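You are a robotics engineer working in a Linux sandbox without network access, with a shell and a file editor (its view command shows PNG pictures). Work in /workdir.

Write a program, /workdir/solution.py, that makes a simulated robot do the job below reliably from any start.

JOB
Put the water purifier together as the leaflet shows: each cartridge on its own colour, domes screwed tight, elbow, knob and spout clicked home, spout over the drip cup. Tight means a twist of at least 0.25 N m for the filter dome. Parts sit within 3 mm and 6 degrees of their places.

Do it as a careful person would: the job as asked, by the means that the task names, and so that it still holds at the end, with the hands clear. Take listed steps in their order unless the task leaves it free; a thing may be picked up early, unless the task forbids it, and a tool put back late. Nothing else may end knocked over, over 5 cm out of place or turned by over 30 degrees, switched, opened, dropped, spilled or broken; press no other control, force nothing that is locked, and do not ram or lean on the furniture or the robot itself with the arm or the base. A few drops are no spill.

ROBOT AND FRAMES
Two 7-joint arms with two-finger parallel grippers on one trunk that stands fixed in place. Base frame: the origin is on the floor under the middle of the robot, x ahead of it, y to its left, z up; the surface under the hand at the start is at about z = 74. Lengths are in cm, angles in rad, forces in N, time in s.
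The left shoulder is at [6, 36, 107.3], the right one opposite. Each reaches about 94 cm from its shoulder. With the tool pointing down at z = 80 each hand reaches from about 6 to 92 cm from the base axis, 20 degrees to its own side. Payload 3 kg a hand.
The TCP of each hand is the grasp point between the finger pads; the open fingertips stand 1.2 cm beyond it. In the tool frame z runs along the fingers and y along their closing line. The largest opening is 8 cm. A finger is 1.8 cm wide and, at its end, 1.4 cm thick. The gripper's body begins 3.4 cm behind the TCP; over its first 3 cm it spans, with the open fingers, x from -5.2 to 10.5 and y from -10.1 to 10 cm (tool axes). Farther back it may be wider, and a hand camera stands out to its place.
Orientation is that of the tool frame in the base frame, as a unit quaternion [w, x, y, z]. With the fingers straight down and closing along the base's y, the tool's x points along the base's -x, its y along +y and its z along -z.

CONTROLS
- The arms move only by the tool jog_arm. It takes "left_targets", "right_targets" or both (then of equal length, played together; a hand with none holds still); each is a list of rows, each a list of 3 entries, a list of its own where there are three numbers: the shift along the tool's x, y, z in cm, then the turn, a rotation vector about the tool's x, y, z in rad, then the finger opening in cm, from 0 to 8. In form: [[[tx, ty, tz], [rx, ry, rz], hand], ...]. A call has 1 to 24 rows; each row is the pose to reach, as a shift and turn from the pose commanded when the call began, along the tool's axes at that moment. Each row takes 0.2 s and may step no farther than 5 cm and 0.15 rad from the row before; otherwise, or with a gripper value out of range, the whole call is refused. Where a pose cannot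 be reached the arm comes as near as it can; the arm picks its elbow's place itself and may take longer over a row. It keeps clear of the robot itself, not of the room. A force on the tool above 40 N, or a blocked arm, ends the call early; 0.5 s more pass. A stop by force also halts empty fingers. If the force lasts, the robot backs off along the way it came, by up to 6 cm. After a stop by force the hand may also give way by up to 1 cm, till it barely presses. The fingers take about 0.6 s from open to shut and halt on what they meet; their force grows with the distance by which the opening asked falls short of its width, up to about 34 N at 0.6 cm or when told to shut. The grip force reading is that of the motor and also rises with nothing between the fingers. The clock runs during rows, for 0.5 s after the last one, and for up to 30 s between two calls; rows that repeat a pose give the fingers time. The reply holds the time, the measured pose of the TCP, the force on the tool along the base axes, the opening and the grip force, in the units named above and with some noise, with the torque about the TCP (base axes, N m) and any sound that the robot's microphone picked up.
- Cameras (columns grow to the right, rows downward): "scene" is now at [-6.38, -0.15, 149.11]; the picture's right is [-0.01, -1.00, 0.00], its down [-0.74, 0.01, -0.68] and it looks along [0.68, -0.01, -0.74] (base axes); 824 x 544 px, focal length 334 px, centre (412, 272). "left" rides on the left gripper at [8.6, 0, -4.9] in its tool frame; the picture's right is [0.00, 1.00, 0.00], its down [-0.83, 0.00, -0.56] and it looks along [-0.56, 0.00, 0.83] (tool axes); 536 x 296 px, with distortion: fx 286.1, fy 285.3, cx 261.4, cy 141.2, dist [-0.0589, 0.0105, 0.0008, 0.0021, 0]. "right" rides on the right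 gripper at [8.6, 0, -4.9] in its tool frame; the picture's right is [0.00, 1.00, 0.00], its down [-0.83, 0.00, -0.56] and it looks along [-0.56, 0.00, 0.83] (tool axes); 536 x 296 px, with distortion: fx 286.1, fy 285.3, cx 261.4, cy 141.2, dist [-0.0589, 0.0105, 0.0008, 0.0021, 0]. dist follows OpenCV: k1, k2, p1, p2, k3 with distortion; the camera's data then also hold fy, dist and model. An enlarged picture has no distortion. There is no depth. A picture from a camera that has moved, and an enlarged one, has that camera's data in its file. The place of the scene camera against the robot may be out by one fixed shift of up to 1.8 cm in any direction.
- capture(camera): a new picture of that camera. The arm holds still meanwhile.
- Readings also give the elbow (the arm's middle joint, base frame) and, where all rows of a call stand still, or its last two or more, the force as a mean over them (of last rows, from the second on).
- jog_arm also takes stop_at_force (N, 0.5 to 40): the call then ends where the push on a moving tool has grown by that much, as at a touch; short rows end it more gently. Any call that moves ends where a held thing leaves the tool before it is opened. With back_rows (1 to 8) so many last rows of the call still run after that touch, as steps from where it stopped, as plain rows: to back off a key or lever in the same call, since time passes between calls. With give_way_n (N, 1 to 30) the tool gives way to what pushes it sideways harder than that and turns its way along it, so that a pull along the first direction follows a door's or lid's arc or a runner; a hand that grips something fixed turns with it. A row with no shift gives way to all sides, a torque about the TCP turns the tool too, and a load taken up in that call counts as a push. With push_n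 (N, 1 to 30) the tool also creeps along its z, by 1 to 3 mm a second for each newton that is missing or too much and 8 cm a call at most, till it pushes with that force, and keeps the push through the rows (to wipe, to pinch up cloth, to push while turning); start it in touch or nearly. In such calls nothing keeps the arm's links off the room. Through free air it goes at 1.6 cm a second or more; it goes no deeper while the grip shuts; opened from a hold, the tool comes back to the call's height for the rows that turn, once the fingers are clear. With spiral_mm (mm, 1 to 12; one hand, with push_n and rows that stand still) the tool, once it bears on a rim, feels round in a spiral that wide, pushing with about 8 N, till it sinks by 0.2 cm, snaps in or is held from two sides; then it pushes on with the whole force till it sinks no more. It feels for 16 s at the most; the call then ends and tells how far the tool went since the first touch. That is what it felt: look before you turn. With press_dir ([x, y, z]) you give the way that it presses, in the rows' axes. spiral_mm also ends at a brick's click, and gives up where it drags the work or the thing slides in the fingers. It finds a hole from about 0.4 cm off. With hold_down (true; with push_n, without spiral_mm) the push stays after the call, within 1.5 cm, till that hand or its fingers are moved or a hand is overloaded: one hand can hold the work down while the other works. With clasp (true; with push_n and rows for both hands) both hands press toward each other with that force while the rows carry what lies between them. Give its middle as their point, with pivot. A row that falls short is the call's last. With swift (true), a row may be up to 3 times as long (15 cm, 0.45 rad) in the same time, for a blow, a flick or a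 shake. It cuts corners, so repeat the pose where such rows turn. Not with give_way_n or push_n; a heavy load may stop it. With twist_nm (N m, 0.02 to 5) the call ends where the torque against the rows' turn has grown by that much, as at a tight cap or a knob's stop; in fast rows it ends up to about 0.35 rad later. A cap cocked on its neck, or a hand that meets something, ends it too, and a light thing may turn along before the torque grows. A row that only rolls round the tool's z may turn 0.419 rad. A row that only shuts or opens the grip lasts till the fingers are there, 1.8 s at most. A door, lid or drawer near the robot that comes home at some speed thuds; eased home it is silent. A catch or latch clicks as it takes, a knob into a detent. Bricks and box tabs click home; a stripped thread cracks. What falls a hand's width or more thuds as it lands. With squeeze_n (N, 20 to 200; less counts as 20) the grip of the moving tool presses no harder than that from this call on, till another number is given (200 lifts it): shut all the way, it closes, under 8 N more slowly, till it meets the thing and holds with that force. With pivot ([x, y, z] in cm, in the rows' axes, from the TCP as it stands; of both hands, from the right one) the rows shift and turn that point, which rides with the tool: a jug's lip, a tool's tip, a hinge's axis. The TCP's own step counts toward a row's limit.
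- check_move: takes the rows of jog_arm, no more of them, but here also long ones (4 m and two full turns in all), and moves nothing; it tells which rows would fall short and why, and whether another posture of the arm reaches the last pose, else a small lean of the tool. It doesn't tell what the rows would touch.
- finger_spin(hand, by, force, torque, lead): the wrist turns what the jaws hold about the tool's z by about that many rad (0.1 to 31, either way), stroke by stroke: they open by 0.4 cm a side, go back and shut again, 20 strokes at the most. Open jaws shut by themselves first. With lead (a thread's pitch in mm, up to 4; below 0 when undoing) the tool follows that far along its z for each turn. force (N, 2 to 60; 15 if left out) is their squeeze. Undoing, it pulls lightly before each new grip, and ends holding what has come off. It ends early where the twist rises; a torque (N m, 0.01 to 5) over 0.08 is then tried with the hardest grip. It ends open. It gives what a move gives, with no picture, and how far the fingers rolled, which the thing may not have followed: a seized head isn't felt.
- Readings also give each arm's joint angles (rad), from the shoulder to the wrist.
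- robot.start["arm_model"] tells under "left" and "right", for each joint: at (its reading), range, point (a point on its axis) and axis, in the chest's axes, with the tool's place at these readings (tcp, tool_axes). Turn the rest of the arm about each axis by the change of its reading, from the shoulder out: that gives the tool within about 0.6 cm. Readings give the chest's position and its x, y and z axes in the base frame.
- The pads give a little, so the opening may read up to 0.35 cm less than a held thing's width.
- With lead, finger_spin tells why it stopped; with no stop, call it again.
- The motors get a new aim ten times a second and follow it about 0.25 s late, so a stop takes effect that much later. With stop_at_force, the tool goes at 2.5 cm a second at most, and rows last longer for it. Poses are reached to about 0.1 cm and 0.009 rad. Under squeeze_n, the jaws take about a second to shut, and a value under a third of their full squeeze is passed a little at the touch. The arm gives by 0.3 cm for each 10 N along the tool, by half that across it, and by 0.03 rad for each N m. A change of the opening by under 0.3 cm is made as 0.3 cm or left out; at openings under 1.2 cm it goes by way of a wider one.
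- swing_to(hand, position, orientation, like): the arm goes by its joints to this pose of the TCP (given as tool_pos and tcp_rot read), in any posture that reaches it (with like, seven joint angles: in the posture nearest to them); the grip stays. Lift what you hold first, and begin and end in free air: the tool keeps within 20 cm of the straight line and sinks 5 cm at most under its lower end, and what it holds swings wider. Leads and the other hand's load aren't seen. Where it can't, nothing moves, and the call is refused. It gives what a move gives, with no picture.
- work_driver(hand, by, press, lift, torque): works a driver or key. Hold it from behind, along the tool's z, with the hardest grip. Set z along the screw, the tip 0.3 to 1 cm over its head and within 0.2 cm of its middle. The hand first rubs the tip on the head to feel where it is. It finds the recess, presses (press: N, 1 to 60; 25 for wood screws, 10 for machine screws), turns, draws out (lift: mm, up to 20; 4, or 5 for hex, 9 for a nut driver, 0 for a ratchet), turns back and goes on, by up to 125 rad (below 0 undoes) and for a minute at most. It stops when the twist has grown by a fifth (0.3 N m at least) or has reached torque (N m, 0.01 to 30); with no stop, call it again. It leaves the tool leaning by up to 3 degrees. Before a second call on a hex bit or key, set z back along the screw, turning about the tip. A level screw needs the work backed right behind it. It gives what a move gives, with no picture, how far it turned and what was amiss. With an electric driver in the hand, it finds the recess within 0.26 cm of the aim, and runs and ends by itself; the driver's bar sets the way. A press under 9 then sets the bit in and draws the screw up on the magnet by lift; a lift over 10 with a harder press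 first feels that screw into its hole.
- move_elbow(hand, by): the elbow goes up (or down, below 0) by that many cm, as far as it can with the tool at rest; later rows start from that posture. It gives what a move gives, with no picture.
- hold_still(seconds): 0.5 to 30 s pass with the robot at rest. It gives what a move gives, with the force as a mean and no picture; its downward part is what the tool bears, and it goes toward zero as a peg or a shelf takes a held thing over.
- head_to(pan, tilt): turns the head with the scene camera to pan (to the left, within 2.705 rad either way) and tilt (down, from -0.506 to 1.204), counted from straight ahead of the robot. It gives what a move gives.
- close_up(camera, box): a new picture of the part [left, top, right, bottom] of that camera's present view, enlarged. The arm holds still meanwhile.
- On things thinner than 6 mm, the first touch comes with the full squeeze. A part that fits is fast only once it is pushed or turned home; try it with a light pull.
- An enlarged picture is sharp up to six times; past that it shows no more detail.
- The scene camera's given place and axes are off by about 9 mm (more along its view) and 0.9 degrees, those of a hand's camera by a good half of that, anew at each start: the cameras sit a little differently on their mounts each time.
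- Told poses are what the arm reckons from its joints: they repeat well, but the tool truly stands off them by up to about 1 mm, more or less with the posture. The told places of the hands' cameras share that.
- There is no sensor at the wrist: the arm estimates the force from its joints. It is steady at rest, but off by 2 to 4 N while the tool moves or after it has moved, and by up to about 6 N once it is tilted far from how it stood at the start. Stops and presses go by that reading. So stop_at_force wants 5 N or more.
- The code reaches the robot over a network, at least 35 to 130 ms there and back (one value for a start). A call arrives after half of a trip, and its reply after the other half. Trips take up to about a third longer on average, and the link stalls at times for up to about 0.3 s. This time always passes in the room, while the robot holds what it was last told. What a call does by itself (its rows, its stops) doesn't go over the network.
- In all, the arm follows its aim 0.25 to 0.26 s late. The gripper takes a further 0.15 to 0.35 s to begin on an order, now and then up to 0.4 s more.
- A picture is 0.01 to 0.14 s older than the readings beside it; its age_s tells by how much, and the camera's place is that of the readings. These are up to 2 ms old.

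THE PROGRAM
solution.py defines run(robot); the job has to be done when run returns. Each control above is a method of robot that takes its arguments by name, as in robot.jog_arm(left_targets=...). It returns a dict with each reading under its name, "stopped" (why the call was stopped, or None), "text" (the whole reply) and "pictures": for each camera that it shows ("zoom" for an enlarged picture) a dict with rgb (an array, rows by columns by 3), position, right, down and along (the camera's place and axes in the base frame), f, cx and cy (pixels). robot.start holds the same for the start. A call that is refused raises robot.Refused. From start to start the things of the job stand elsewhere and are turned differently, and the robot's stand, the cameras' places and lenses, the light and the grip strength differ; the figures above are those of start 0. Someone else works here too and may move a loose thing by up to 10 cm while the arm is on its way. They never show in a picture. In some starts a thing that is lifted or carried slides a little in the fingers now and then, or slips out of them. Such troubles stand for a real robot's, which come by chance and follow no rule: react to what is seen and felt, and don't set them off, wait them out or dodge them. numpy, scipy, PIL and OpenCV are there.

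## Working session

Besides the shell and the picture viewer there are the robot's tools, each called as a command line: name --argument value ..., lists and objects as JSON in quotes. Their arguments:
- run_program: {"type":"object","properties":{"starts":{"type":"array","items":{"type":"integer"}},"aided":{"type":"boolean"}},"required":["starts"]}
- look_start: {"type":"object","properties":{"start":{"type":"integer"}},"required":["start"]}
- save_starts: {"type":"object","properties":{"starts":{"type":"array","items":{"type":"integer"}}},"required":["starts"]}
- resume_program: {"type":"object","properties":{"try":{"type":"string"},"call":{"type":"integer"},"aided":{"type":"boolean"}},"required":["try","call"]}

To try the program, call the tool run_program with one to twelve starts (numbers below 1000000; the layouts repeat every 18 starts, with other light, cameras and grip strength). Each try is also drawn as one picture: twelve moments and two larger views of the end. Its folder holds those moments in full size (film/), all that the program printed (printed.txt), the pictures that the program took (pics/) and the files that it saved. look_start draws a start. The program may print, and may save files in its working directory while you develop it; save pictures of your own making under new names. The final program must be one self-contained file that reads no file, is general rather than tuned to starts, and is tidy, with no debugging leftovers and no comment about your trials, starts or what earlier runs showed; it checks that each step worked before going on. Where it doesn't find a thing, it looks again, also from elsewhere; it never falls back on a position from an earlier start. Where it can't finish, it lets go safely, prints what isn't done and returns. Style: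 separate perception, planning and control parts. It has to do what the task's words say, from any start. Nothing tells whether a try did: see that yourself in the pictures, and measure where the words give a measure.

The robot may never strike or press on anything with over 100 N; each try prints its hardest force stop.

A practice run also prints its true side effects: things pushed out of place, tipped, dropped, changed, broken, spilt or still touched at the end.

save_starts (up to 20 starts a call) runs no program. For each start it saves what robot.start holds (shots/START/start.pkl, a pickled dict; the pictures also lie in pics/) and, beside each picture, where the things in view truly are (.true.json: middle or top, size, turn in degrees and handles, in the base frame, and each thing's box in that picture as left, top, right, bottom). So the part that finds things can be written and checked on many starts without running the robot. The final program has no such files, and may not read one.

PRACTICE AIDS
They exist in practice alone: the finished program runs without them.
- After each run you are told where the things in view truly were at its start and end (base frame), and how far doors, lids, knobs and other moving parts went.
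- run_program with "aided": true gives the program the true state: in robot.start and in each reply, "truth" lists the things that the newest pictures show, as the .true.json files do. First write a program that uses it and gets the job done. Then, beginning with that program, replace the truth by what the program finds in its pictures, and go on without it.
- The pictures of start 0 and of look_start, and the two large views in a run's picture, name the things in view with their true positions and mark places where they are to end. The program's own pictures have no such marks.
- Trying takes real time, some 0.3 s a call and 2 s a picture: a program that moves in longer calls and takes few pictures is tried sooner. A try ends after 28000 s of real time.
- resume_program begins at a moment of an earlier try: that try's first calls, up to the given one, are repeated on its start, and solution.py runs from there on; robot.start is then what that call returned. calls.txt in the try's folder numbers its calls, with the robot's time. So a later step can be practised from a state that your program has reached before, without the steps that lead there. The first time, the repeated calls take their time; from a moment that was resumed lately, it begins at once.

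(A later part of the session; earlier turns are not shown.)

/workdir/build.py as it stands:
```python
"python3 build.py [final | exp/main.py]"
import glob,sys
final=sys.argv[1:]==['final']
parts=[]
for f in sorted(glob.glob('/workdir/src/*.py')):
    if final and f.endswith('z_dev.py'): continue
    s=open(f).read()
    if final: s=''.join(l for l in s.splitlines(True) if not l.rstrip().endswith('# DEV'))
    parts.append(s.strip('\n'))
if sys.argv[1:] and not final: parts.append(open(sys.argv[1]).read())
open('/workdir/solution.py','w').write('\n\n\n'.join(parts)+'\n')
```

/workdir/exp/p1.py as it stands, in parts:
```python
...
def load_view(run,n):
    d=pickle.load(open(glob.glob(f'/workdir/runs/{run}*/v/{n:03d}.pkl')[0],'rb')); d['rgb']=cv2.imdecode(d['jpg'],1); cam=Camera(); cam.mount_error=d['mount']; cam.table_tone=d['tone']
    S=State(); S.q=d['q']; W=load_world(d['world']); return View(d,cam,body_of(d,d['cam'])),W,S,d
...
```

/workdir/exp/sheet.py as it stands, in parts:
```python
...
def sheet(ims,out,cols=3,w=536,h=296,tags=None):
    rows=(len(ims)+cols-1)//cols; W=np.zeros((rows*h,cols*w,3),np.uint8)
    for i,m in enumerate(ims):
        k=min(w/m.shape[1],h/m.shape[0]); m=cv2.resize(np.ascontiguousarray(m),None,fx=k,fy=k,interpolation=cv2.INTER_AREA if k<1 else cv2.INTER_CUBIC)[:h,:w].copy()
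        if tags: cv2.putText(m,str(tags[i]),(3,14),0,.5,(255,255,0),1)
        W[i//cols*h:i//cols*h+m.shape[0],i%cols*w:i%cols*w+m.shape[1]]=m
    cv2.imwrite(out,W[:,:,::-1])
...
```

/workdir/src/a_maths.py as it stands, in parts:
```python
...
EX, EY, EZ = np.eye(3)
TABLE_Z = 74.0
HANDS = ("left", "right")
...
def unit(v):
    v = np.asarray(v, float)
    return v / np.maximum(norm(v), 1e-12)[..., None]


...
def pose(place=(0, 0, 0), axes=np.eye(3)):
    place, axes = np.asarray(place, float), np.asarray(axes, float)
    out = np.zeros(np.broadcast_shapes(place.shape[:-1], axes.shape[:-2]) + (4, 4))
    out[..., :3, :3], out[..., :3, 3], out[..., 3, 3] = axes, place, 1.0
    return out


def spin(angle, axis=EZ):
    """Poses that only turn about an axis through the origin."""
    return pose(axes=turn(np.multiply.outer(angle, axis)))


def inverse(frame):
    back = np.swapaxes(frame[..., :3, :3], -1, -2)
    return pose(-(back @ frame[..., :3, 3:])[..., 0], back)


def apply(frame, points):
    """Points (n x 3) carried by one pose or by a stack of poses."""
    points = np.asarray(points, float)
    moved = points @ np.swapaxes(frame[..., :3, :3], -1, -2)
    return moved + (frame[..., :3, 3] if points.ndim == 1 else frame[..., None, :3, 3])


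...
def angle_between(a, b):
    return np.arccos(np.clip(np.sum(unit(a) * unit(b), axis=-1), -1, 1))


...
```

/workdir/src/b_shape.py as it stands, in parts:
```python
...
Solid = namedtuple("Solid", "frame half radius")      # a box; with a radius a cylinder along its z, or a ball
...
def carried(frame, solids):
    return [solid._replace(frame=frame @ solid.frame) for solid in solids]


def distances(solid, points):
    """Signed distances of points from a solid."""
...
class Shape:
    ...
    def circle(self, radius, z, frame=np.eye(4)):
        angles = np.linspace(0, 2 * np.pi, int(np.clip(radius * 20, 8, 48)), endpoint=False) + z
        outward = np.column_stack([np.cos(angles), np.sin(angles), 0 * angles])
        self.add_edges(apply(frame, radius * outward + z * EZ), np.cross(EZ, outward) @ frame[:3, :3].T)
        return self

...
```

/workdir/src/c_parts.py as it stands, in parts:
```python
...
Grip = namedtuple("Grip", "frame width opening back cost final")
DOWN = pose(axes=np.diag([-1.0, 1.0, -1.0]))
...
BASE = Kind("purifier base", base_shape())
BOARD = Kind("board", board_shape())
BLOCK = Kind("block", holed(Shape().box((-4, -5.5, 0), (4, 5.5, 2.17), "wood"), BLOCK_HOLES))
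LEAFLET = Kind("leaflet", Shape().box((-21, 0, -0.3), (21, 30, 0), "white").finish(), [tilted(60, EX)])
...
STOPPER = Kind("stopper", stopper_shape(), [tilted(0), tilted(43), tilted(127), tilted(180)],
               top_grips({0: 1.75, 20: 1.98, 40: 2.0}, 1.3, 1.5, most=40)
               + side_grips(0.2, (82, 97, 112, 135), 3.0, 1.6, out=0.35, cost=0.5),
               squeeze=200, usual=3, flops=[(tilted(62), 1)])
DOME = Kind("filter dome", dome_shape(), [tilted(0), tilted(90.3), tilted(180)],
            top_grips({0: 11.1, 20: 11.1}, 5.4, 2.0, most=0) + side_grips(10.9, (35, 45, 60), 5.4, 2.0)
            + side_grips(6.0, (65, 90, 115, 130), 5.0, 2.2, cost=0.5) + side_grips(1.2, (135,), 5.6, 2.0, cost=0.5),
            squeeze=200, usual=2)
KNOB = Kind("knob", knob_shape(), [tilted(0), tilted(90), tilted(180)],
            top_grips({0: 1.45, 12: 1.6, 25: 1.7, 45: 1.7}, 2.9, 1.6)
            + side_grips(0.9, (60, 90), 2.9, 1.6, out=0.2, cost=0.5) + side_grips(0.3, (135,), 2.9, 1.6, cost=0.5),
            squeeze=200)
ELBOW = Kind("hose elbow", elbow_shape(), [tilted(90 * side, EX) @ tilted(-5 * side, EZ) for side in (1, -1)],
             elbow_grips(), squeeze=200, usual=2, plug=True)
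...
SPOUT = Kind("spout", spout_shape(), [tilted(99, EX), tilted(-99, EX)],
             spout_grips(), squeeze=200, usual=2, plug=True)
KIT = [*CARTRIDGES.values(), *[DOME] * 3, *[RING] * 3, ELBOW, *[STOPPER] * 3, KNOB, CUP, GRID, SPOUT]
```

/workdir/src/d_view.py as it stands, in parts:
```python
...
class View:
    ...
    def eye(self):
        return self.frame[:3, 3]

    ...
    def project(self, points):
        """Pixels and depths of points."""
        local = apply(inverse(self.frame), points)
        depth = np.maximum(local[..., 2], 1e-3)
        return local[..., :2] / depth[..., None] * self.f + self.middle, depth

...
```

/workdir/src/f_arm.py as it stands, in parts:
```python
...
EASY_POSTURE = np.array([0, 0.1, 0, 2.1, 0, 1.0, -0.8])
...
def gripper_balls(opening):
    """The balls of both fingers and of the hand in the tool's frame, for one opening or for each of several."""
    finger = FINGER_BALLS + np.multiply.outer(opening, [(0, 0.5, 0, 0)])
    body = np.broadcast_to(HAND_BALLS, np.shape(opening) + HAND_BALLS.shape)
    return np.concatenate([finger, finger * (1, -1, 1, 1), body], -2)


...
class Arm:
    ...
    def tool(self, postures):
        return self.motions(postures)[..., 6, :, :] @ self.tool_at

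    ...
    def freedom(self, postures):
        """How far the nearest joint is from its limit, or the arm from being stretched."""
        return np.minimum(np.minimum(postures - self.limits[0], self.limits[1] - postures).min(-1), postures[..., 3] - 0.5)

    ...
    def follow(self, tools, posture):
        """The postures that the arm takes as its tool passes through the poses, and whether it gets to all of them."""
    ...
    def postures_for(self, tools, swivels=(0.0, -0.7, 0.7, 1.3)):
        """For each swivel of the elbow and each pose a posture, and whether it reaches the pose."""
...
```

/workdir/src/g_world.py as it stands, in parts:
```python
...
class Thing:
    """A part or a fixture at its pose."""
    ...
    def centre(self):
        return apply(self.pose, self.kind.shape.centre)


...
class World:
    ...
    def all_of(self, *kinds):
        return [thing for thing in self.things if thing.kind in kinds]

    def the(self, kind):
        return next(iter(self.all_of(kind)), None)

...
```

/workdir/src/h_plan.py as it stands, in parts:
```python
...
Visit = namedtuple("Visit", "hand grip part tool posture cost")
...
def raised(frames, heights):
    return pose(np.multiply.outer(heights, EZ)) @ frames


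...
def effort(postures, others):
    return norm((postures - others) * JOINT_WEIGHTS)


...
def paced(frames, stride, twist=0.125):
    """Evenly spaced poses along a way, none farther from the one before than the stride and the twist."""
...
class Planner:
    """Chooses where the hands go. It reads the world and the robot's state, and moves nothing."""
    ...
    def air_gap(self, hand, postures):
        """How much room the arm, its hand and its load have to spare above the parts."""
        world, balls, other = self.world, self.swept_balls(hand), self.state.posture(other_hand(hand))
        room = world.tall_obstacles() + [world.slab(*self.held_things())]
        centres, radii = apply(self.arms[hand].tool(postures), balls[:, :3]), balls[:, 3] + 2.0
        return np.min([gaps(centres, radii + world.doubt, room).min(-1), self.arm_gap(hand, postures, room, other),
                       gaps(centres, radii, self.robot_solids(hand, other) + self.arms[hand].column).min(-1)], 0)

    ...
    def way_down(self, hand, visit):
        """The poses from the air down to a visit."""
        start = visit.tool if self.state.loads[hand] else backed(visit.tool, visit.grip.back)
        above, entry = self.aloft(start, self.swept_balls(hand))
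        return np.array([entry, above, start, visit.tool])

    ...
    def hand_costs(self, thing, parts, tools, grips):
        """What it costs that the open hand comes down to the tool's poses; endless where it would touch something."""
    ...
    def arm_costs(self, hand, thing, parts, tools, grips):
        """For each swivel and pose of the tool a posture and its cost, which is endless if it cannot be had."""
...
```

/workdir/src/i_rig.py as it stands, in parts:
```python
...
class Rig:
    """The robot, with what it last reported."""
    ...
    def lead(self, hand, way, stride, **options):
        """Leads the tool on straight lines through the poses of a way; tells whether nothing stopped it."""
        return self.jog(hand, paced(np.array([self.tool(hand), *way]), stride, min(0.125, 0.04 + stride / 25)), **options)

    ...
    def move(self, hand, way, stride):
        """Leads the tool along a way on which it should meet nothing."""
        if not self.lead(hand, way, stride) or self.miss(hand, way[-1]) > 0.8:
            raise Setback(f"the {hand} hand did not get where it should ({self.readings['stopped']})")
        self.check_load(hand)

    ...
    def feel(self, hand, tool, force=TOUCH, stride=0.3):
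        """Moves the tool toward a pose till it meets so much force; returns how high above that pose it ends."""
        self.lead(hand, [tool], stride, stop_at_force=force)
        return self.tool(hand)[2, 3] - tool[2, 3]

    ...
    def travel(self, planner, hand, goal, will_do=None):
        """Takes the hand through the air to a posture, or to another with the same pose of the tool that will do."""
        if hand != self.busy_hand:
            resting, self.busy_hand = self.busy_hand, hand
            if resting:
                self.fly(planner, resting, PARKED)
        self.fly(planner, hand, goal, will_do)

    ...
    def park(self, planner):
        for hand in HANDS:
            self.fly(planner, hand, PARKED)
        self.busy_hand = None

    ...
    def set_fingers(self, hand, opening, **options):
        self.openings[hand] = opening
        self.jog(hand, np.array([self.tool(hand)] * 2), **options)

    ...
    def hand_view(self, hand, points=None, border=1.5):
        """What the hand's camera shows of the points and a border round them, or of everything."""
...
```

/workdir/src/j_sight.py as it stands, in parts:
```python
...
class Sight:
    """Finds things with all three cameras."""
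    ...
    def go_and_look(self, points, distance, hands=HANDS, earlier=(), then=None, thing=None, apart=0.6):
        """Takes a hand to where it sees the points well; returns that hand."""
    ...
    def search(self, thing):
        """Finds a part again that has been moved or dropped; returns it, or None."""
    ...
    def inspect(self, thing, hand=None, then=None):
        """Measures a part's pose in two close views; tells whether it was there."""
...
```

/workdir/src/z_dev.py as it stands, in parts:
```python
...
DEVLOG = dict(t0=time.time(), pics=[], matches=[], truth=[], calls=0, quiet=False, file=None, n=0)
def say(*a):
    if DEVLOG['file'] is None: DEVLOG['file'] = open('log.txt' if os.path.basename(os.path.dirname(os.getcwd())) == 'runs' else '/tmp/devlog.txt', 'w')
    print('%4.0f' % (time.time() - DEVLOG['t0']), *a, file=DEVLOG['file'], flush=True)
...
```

View /workdir/pics/s.png

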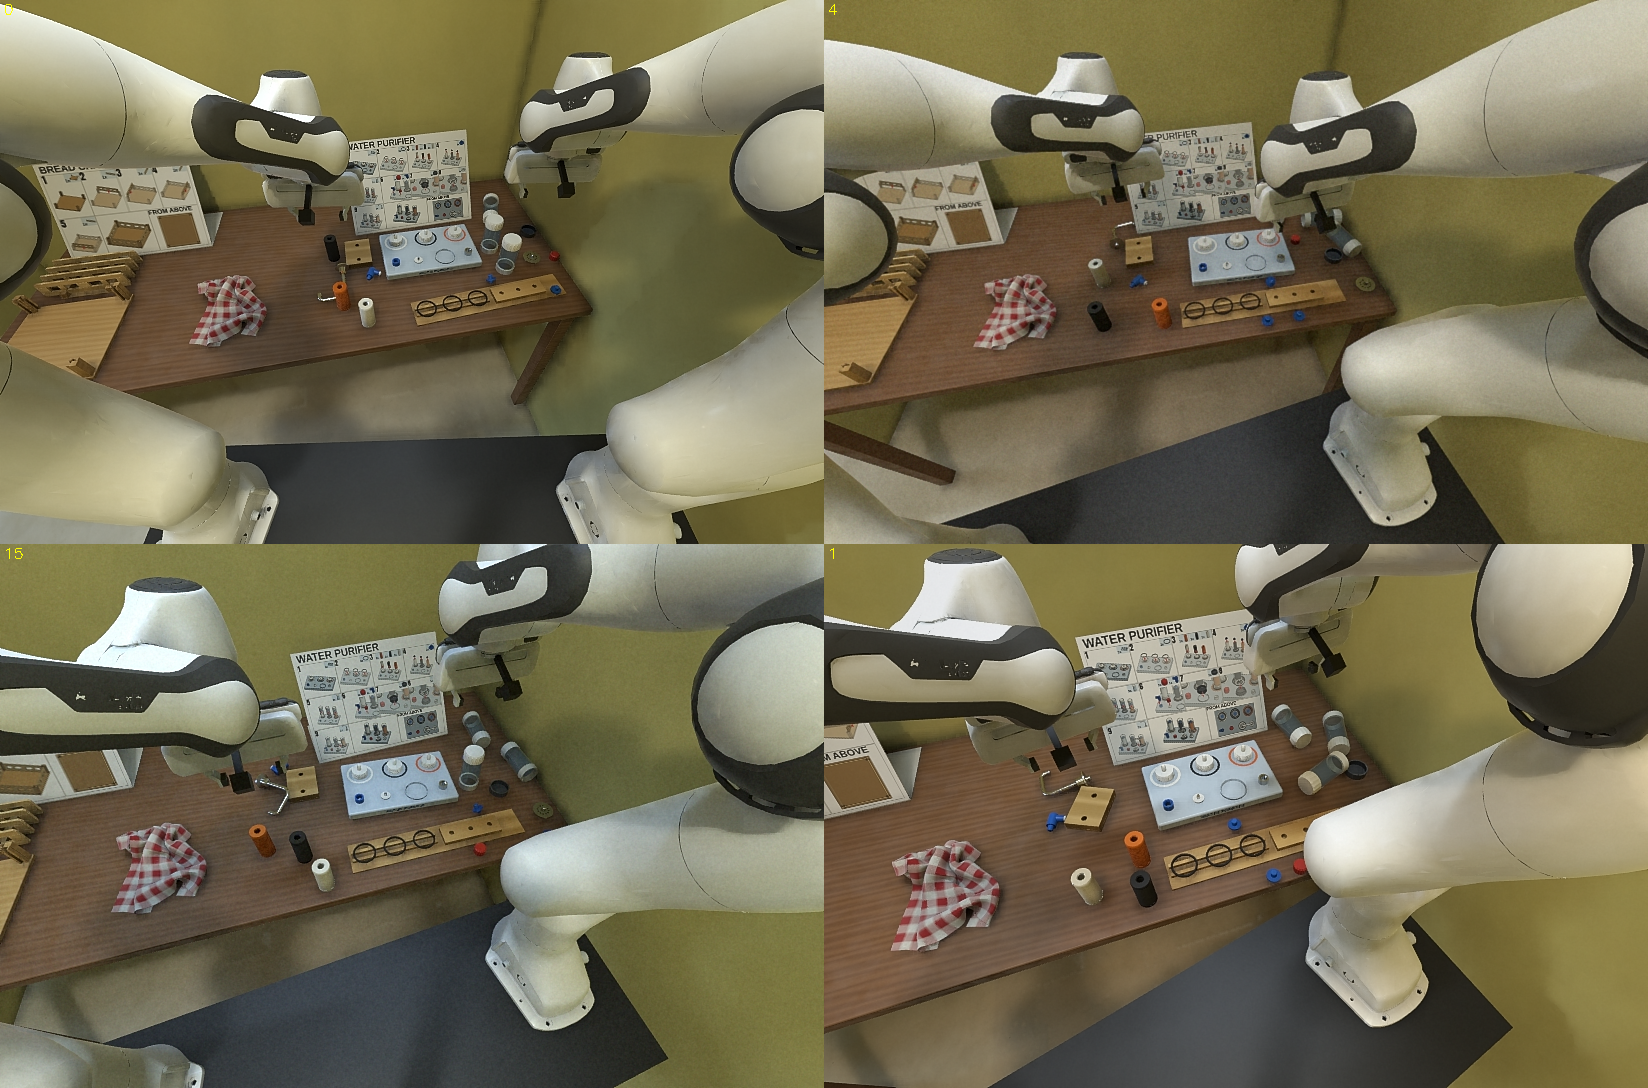

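```bash
cd /workdir && cat >> src/z_dev.py <<'E'
def restore(rig, world, run):
    "skips the survey: world and camera calibration from an earlier run of the same start"
    import glob
    kinds = {k.name: k for k in KIT + [BASE, BOARD, BLOCK, LEAFLET]}; folder = glob.glob('/workdir/runs/%s*' % run)[0]
    d = pickle.load(open(folder + '/world.pkl', 'rb')); world.doubt = 0
    world.things = [Thing(kinds[k], T) for k, T in d['things']]; world.table = d['table']; world.table_bounds = d['bounds']
    world.walls = [Solid(*s) for s in d['walls']]; world.clutter = [Solid(*s) for s in d['clutter']]; world.paint = {0: 'white', 1: 'black', 2: 'orange'}
    for t, h in zip(world.things, d['homes']): t.home = h
    if 'cams' in d:
        for c, (m, t) in d['cams'].items(): rig.cameras[c].mount_error, rig.cameras[c].table_tone = m, t
        return
    for f in sorted(glob.glob(folder + '/v/*.pkl')):
        p = pickle.load(open(f, 'rb')); rig.cameras[p['cam']].mount_error, rig.cameras[p['cam']].table_tone = p['mount'], p['tone']
E
cat > exp/main_wall.py <<'E'
def run(robot):
    rig, world = Rig(robot), World(); DEVLOG['world'] = world
    planner = Planner(world, rig); sight = Sight(rig, world, planner)
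    n = int(os.getcwd().split('start')[-1]); restore(rig, world, {36: '017_start36', 44: '018_start44', 48: '018_start48'}[n])
    T = world.table; (front, right), (back, left) = world.table_bounds; out = []
    try:
        rig.park(planner)
        for x in (front + 4, front + 25, front + 45):
            P = apply(T, np.array([(x + dx, right + dy, 0) for dx in (-6, 0, 6) for dy in (-3, 0, 4)]))
            h = sight.go_and_look(P, 25, ['right']); rig.hand_view(h, P, 4)
        rig.set_fingers('right', 0.0)
        for x, z in ((front + 5, 26), (front + 35, 26), (front + 20, 45)):
            tools = T @ pose((x, right + 5, z)) @ spin(np.radians([45, 55]), -EX) @ spin(np.array([np.pi / 2, -np.pi / 2]))[:, None] @ DOWN
            tools = tools.reshape(-1, 4, 4); q, ok = rig.arms['right'].postures_for(tools)
            q = q[ok]; q = q[(planner.air_gap('right', q) > 0) & (rig.arms['right'].freedom(q) > .2)]
            if not len(q): print('no posture', x, z); continue
            rig.travel(planner, 'right', q[effort(q, EASY_POSTURE).argmin()])
            t0 = rig.tool('right'); rig.lead('right', [pose(T[:3, :3] @ (0, -16, 0)) @ t0], .35, stop_at_force=7)
            t1 = rig.tool('right'); tip = apply(t1, np.array([(a, b, 1.2) for a in (-.9, .9) for b in (-1.4, 1.4)])); tip = tip[apply(inverse(T), tip)[:, 1].argmin()]
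            print('tip', tip.round(2), 'beyond est. edge', round(right - apply(inverse(T), tip)[1], 2), rig.readings['stopped'], rig.readings['right_ft_force'])
            rig.lead('right', [t0], 2)
    except Exception as e:
        import traceback; say(traceback.format_exc()); print('EXC', repr(e))
E
python3 build.py exp/main_wall.py
```

```text
(no output)
```

run_program --starts '[36,48]' --aided true

```text
start 36: the program ran to its end; ended at 39 s after 18 calls; force stops 0; side effects: none; picture: runs/021_start36/film.png
truly, at the start (base frame, cm): purifier base middle [73.1, -6.0, 77.1], turned -80.0 degrees; sealing ring middle [49.5, -4.1, 75.7], turned -77.0 degrees; sediment cartridge middle [46.7, 11.9, 78.2], turned -172.0 degrees; cartridge stopper middle [60.4, -24.0, 75.2], turned 4.0 degrees; sealing ring middle [51.1, -11.4, 75.7], turned -77.0 degrees; carbon cartridge middle [72.1, 24.7, 78.2], turned 114.0 degrees; cartridge stopper middle [55.1, -41.7, 75.9], turned -144.0 degrees; sealing ring middle [52.8, -18.7, 75.7], turned -77.0 degrees; mineral cartridge middle [52.5, 19.2, 78.2], turned 111.0 degrees; cartridge stopper middle [76.6, -33.1, 75.3], turned 139.0 degrees; drip cup middle [82.1, -41.1, 74.9], turned -83.0 degrees; drip grid middle [69.6, -38.9, 75.1], turned 124.0 degrees; filter dome middle [65.7, -29.5, 80.2], turned -81.0 degrees; filter dome middle [74.9, -26.2, 80.2], turned -86.0 degrees; filter dome middle [92.5, -29.8, 76.7], turned -101.0 degrees; hose elbow middle [63.4, 11.4, 75.0], turned 76.0 degrees
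truly, at the end (base frame, cm): purifier base middle [73.1, -6.0, 77.1], turned -80.0 degrees; sealing ring middle [49.5, -4.1, 75.7], turned -77.0 degrees; sediment cartridge middle [46.7, 11.9, 78.2], turned -172.0 degrees; cartridge stopper middle [60.4, -24.0, 75.2], turned 4.0 degrees; sealing ring middle [51.1, -11.4, 75.7], turned -77.0 degrees; carbon cartridge middle [72.1, 24.7, 78.2], turned 114.0 degrees; cartridge stopper middle [55.1, -41.7, 75.9], turned -144.0 degrees; sealing ring middle [52.8, -18.7, 75.7], turned -77.0 degrees; mineral cartridge middle [52.5, 19.2, 78.2], turned 111.0 degrees; cartridge stopper middle [76.6, -33.1, 75.3], turned 139.0 degrees; drip cup middle [82.1, -41.1, 74.9], turned -83.0 degrees; drip grid middle [69.6, -38.9, 75.1], turned 124.0 degrees; filter dome middle [65.7, -29.5, 80.2], turned -81.0 degrees; filter dome middle [74.9, -26.2, 80.2], turned -86.0 degrees; filter dome middle [92.5, -29.8, 76.7], turned -101.0 degrees; hose elbow middle [63.4, 11.4, 75.0], turned 76.0 degrees
tip [ 52.56 -50.83 100.08] beyond est. edge 0.67 stopped in row 14 (right hand): the force on the tool changed by as much as was asked; the commanded pose now lies on the row's line, as far along as the tool got [-0.1, -2.0, 2.6]
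tip [ 84.88 -45.43 100.19] beyond est. edge 1.14 stopped in row 16 (right hand): the force on the tool changed by as much as was asked; the commanded pose now lies on the row's line, as far along as the tool got [-1.1, -2.2, 0.6]
tip [ 67.37 -48.37 119.08] beyond est. edge 0.9 stopped in row 16 (right hand): the force on the tool changed by as much as was asked; the commanded pose now lies on the row's line, as far along as the tool got [0.5, -2.6, 2.3]

start 48: the program ran to its end; ended at 39 s after 18 calls; force stops 0; side effects: none; picture: runs/021_start48/film.png
truly, at the start (base frame, cm): purifier base middle [59.7, -3.1, 77.1], turned -75.0 degrees; sealing ring middle [40.2, 5.2, 75.7], turned -77.0 degrees; sediment cartridge middle [45.7, 18.8, 78.2], turned 47.0 degrees; cartridge stopper middle [35.5, -1.0, 75.3], turned -77.0 degrees; sealing ring middle [41.9, -2.1, 75.7], turned -77.0 degrees; carbon cartridge middle [38.6, 26.0, 78.2], turned -137.0 degrees; cartridge stopper middle [38.8, -19.0, 75.2], turned 33.0 degrees; sealing ring middle [43.7, -9.4, 75.7], turned -77.0 degrees; mineral cartridge middle [35.5, -6.8, 78.2], turned -67.0 degrees; cartridge stopper middle [75.6, -35.7, 75.3], turned 134.0 degrees; drip cup middle [64.6, -32.6, 74.9], turned -156.0 degrees; drip grid middle [57.8, -40.4, 75.1], turned 103.0 degrees; filter dome middle [63.7, -24.1, 80.2], turned -104.0 degrees; filter dome middle [73.0, -25.9, 76.7], turned 9.0 degrees; filter dome middle [82.8, -24.7, 76.7], turned -155.0 degrees; hose elbow middle [32.8, 14.2, 75.0], turned 56.0 degrees
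truly, at the end (base frame, cm): purifier base middle [59.7, -3.1, 77.1], turned -75.0 degrees; sealing ring middle [40.2, 5.2, 75.7], turned -77.0 degrees; sediment cartridge middle [45.7, 18.8, 78.2], turned 47.0 degrees; cartridge stopper middle [35.5, -1.0, 75.3], turned -77.0 degrees; sealing ring middle [41.9, -2.1, 75.7], turned -77.0 degrees; carbon cartridge middle [38.6, 26.0, 78.2], turned -137.0 degrees; cartridge stopper middle [38.8, -19.0, 75.2], turned 33.0 degrees; sealing ring middle [43.7, -9.4, 75.7], turned -77.0 degrees; mineral cartridge middle [35.5, -6.8, 78.2], turned -67.0 degrees; cartridge stopper middle [75.6, -35.7, 75.3], turned 134.0 degrees; drip cup middle [64.6, -32.6, 74.9], turned -156.0 degrees; drip grid middle [57.8, -40.4, 75.1], turned 103.0 degrees; filter dome middle [63.7, -24.1, 80.2], turned -104.0 degrees; filter dome middle [73.0, -25.9, 76.7], turned 9.0 degrees; filter dome middle [82.8, -24.7, 76.7], turned -155.0 degrees; hose elbow middle [32.8, 14.2, 75.0], turned 56.0 degrees
tip [ 49.33 -48.47 100.01] beyond est. edge 0.91 stopped in row 15 (right hand): the force on the tool changed by as much as was asked; the commanded pose now lies on the row's line, as far along as the tool got [-1.1, -0.3, -1.0]
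tip [ 78.6  -41.48 100.07] beyond est. edge 0.96 stopped in row 15 (right hand): the force on the tool changed by as much as was asked; the commanded pose now lies on the row's line, as far along as the tool got [-0.6, 1.6, -1.0]
tip [ 63.97 -44.96 118.95] beyond est. edge 0.92 stopped in row 16 (right hand): the force on the tool changed by as much as was asked; the commanded pose now lies on the row's line, as far along as the tool got [0.0, -0.9, -2.0]
```

```bash
cd /workdir/exp && export OMP_NUM_THREADS=1 OPENBLAS_NUM_THREADS=1 && cat > w3.py <<'E'
from p1 import *
tips={'021_start36':[(52.56,-50.83),(84.88,-45.43)],'021_start48':[(49.33,-48.47),(78.6,-41.48)]}; ims=[]
for r,tp in tips.items():
    for n in (1,2,3):
        v,W,S,d=load_view(r,n); im=np.clip(v.rgb*(200/np.percentile(v.rgb,98)),0,255).astype(np.uint8); a,b=np.array(tp); s=np.linspace(-.5,1.5,60)[:,None]
        L=np.column_stack([a+s*(b-a),np.full(60,74)]); E=apply(W.table,np.column_stack([np.linspace(*W.table_bounds[:,0],60),np.full(60,W.table_bounds[0,1]),np.zeros(60)]))
        for P,c in((L,(0,255,0)),(E,(255,0,255))):
            for u in v.project(P)[0]:
                if np.abs(u).max()<3000: cv2.circle(im,tuple(u.round().astype(int)),1,c,-1)
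        ims.append(im)
sheet(ims,'/workdir/pics/s.png',3,536,296)
E
python3 w3.py
```

```text
(no output)
```

View /workdir/pics/s.png

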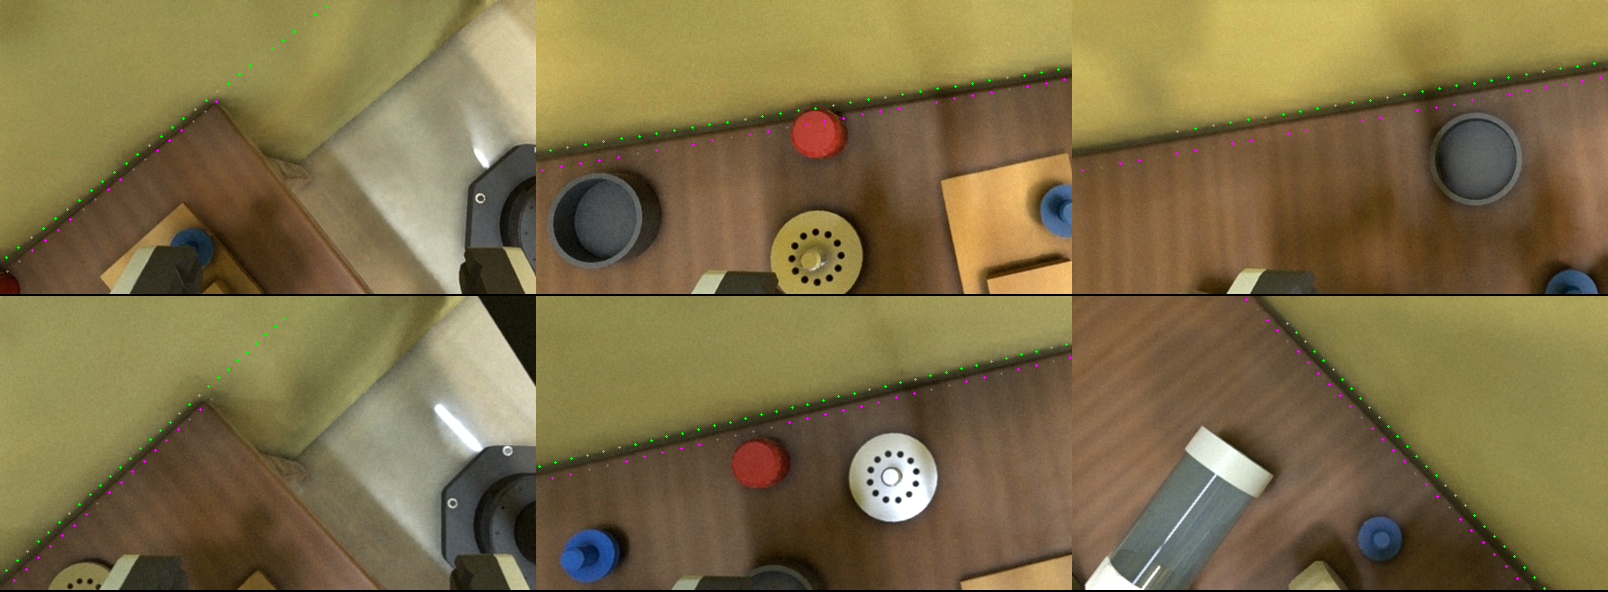

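```bash
cd /workdir && cat > exp/main_drag.py <<'E'
def top_of(thing, inner):
    p = apply(thing.pose, np.array(inner, float)); zs = np.arange(6, 0, -.02)
    d = np.min([distances(s, p + zs[:, None] * EZ) for s in thing.solids], 0); return p + zs[np.argmax(d < 0)] * EZ
def stroke_visit(planner, thing, top, shift):
    leans = np.radians([0, 15, -15, 25, -25, 35, -35, 50])
    turns = (spin(np.arange(24) * np.pi / 12)[:, None] @ spin(leans, EY) @ DOWN).reshape(-1, 4, 4)
    tips = np.column_stack([-.9 * np.sign(np.round(turns[:, 2, 0], 3)), np.zeros(len(turns)), np.full(len(turns), 1.2)])
    tools = pose(top + .5 * EZ - (turns[:, :3, :3] @ tips[..., None])[..., 0]) @ turns
    g = [Grip(np.eye(4), 0, 0.0, 0, 0, False)] * len(tools); parts = np.tile(thing.pose, (len(tools), 1, 1))
    b = gripper_balls(0.0); floor = (apply(tools, b[:, :3])[..., 2] - b[:, 3] - TABLE_Z).min(1)
    c = planner.hand_costs(thing, parts, tools, g) + planner.hand_costs(thing, pose(shift) @ parts, pose(shift) @ tools, g) + 1.2 * (1 + tools[:, 2, 2]) + np.where(floor > 1, 0, np.inf)
    best = (np.inf, None)
    ok = np.isfinite(c)
    for h in HANDS if ok.any() else ():
        q, m = planner.arm_costs(h, thing, parts[ok], tools[ok], g[:ok.sum()]); m = m + c[ok]; a, i = np.unravel_index(m.argmin(), m.shape)
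        if m[a, i] < best[0]: best = m[a, i], Visit(h, g[0], thing.pose, tools[ok][i], q[a, i], m[a, i])
    return best[1]
def drag(rig, planner, sight, thing, inner, shift, behind=0, force=6):
    sight.inspect(thing); c0 = thing.centre
    top = top_of(thing, apply(inverse(thing.pose), apply(thing.pose, np.array(inner, float)) - behind * unit(shift)))
    v = stroke_visit(planner, thing, top, shift)
    if v is None: print(thing.kind.name, 'no stroke'); return
    h = v.hand; way = planner.way_down(h, v); q = rig.arms[h].follow(paced(way[::-1], 3), v.posture)[0][-1]
    rig.travel(planner, h, q); rig.set_fingers(h, 0.0); rig.move(h, [*way[:2], raised(v.tool, 1.5)], 1.5)
    hgt = rig.feel(h, raised(v.tool, -1.5), 5, .2); t = rig.tool(h)
    rig.lead(h, [pose(shift) @ t], .4, push_n=force, press_dir=(t[:3, :3].T @ -EZ).tolist())
    t1 = rig.tool(h); rig.hand_view(h); rig.move(h, [raised(t1, 3), raised(t1, 18)], 2); rig.set_fingers(h, 8.0)
    thing.pose = pose(shift * (.5 if behind else 1)) @ thing.pose; a0 = thing.pose[:3, 2]
    ok = sight.inspect(thing)
    print(thing.kind.name, 'lean', int(np.degrees(np.arccos(-v.tool[2, 2]))), 'touch %.2f' % (hgt - 1), 'tool went', (t1 - t)[:3, 3].round(2), 'seen', ok, 'part went', (thing.centre - c0).round(2), 'axis turned %.0f' % np.degrees(angle_between(a0, thing.pose[:3, 2])), thing.centre.round(1))
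    if not ok: return sight.search(thing)
    return thing
def run(robot):
    rig, world = Rig(robot), World(); DEVLOG['world'] = world
    planner = Planner(world, rig); sight = Sight(rig, world, planner)
    n = int(os.getcwd().split('start')[-1]); restore(rig, world, {36: '017_start36'}.get(n, '018_start%d' % n))
    T = world.table; away = T[:3, 1]; world.walls = carried(pose(-.8 * away), world.walls)
    try:
        rig.park(planner)
        if n == 36:
            world.things = [t for t in world.things if not (t.kind is STOPPER and t.centre[2] > 77)]
            drag(rig, planner, sight, world.the(KNOB), (0, 0, 1), 2.5 * away)
            drag(rig, planner, sight, world.the(ELBOW), (0, 0, 1.9), -5 * T[:3, 0])
            drag(rig, planner, sight, world.the(SPOUT), (0, 0, 5.5), 4 * away)
        else:
            d = min(world.all_of(DOME), key=lambda t: distances(world.walls[0], t.centre)); print('wall', distances(world.walls[0], d.centre))
            for k in range(3):
                u = unit(np.cross(d.pose[:3, 2], EZ)); u = u * np.sign(u @ away)
                d = drag(rig, planner, sight, d, (0, 0, 6.2), u * 3.2, behind=.6) or d
    except Exception as e:
        import traceback; say(traceback.format_exc()); print('EXC', repr(e))
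E
python3 build.py exp/main_drag.py
```

```text
(no output)
```

run_program --starts '[36,51]' --aided true

```text
start 36: the program ran to its end; ended at 112 s after 65 calls; force stops 0; side effects: none; picture: runs/022_start36/film.png
truly, at the start (base frame, cm): purifier base middle [73.1, -6.0, 77.1], turned -80.0 degrees; sealing ring middle [49.5, -4.1, 75.7], turned -77.0 degrees; sediment cartridge middle [46.7, 11.9, 78.2], turned -172.0 degrees; cartridge stopper middle [60.4, -24.0, 75.2], turned 4.0 degrees; sealing ring middle [51.1, -11.4, 75.7], turned -77.0 degrees; carbon cartridge middle [72.1, 24.7, 78.2], turned 114.0 degrees; cartridge stopper middle [55.1, -41.7, 75.9], turned -144.0 degrees; sealing ring middle [52.8, -18.7, 75.7], turned -77.0 degrees; mineral cartridge middle [52.5, 19.2, 78.2], turned 111.0 degrees; cartridge stopper middle [76.6, -33.1, 75.3], turned 139.0 degrees; drip cup middle [82.1, -41.1, 74.9], turned -83.0 degrees; drip grid middle [69.6, -38.9, 75.1], turned 124.0 degrees; filter dome middle [65.7, -29.5, 80.2], turned -81.0 degrees; filter dome middle [74.9, -26.2, 80.2], turned -86.0 degrees; filter dome middle [92.5, -29.8, 76.7], turned -101.0 degrees; hose elbow middle [63.4, 11.4, 75.0], turned 76.0 degrees
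truly, at the end (base frame, cm): purifier base middle [73.1, -6.0, 77.1], turned -80.0 degrees; sealing ring middle [49.5, -4.1, 75.7], turned -77.0 degrees; sediment cartridge middle [46.7, 11.9, 78.2], turned -172.0 degrees; cartridge stopper middle [60.4, -24.0, 75.2], turned 4.0 degrees; sealing ring middle [51.1, -11.4, 75.7], turned -77.0 degrees; carbon cartridge middle [72.1, 24.7, 78.2], turned 114.0 degrees; cartridge stopper middle [55.1, -41.7, 75.9], turned -144.0 degrees; sealing ring middle [52.8, -18.7, 75.7], turned -77.0 degrees; mineral cartridge middle [52.5, 19.2, 78.2], turned 111.0 degrees; drip cup middle [82.1, -41.1, 74.9], turned -83.0 degrees; drip grid middle [69.6, -38.9, 75.1], turned 124.0 degrees; filter dome middle [65.7, -29.5, 80.2], turned -81.0 degrees; filter dome middle [74.9, -26.2, 80.2], turned -86.0 degrees; filter dome middle [92.5, -29.8, 76.7], turned -101.0 degrees; hose elbow middle [62.4, 11.0, 75.0], turned 76.0 degrees; curved spout middle [60.4, 26.5, 75.3], turned -85.0 degrees
knob no stroke
hose elbow lean 15 touch 0.00 tool went [-4.98 -0.91 -1.11] seen False part went [-4.92 -0.9   0.  ] axis turned 0 [58.5 10.7 75. ]
spout lean 24 touch 0.03 tool went [-0.69  3.94 -0.1 ] seen True part went [-0.03  3.44  0.02] axis turned 7 [60.4 26.5 75.4]

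start 51: the program ran to its end; ended at 122 s after 64 calls; force stops 0; side effects: none; picture: runs/022_start51/film.png
truly, at the start (base frame, cm): purifier base middle [57.7, -25.3, 77.1], turned -97.0 degrees; sealing ring middle [38.2, -10.3, 75.7], turned -94.0 degrees; sediment cartridge middle [33.7, 0.0, 78.2], turned -7.0 degrees; cartridge stopper middle [28.3, -56.0, 75.3], turned 148.0 degrees; sealing ring middle [37.7, -17.7, 75.7], turned -94.0 degrees; carbon cartridge middle [42.8, 3.5, 78.2], turned 79.0 degrees; cartridge stopper middle [42.2, -42.6, 75.2], turned 45.0 degrees; sealing ring middle [37.2, -25.2, 75.7], turned -94.0 degrees; mineral cartridge middle [47.6, 11.7, 78.2], turned -60.0 degrees; drip cup middle [46.9, -51.9, 74.9], turned -88.0 degrees; drip grid middle [36.1, -59.4, 75.1], turned -92.0 degrees; filter dome middle [53.6, -61.6, 76.7], turned 90.0 degrees; filter dome middle [52.3, -44.9, 80.2], turned -95.0 degrees; filter dome middle [70.6, -56.2, 76.7], turned -98.0 degrees; hose elbow middle [75.2, 5.1, 75.0], turned -146.0 degrees; curved spout middle [64.7, 9.0, 75.6], turned -44.0 degrees
truly, at the end (base frame, cm): purifier base middle [57.7, -25.3, 77.1], turned -97.0 degrees; sealing ring middle [38.2, -10.3, 75.7], turned -94.0 degrees; sediment cartridge middle [33.7, 0.0, 78.2], turned -7.0 degrees; cartridge stopper middle [28.3, -56.0, 75.3], turned 148.0 degrees; sealing ring middle [37.7, -17.7, 75.7], turned -94.0 degrees; carbon cartridge middle [42.8, 3.5, 78.2], turned 79.0 degrees; cartridge stopper middle [42.2, -42.6, 75.2], turned 45.0 degrees; sealing ring middle [37.2, -25.2, 75.7], turned -94.0 degrees; mineral cartridge middle [47.6, 11.7, 78.2], turned -60.0 degrees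; cartridge stopper middle [61.2, -48.7, 75.3], turned 155.0 degrees; drip cup middle [46.8, -51.1, 74.9], turned -89.0 degrees; drip grid middle [36.1, -59.4, 75.1], turned -92.0 degrees; filter dome middle [53.6, -57.1, 76.8], turned -101.0 degrees; filter dome middle [52.3, -44.9, 80.2], turned -95.0 degrees; filter dome middle [70.6, -56.2, 76.7], turned -98.0 degrees; hose elbow middle [75.2, 5.1, 75.0], turned -146.0 degrees
wall 3.605078106308323
filter dome lean 34 touch -0.17 tool went [ 0.03  3.13 -0.04] seen True part went [-0.04  0.89 -0.02] axis turned 0 [ 53.6 -60.6  76.7]
filter dome lean 24 touch -0.30 tool went [0.   3.28 0.22] seen True part went [ 0.03  2.53 -0.01] axis turned 1 [ 53.6 -58.1  76.8]
filter dome lean 15 touch -0.14 tool went [0.04 3.17 0.  ] seen True part went [0.01 1.13 0.  ] axis turned 0 [ 53.6 -57.   76.8]
```

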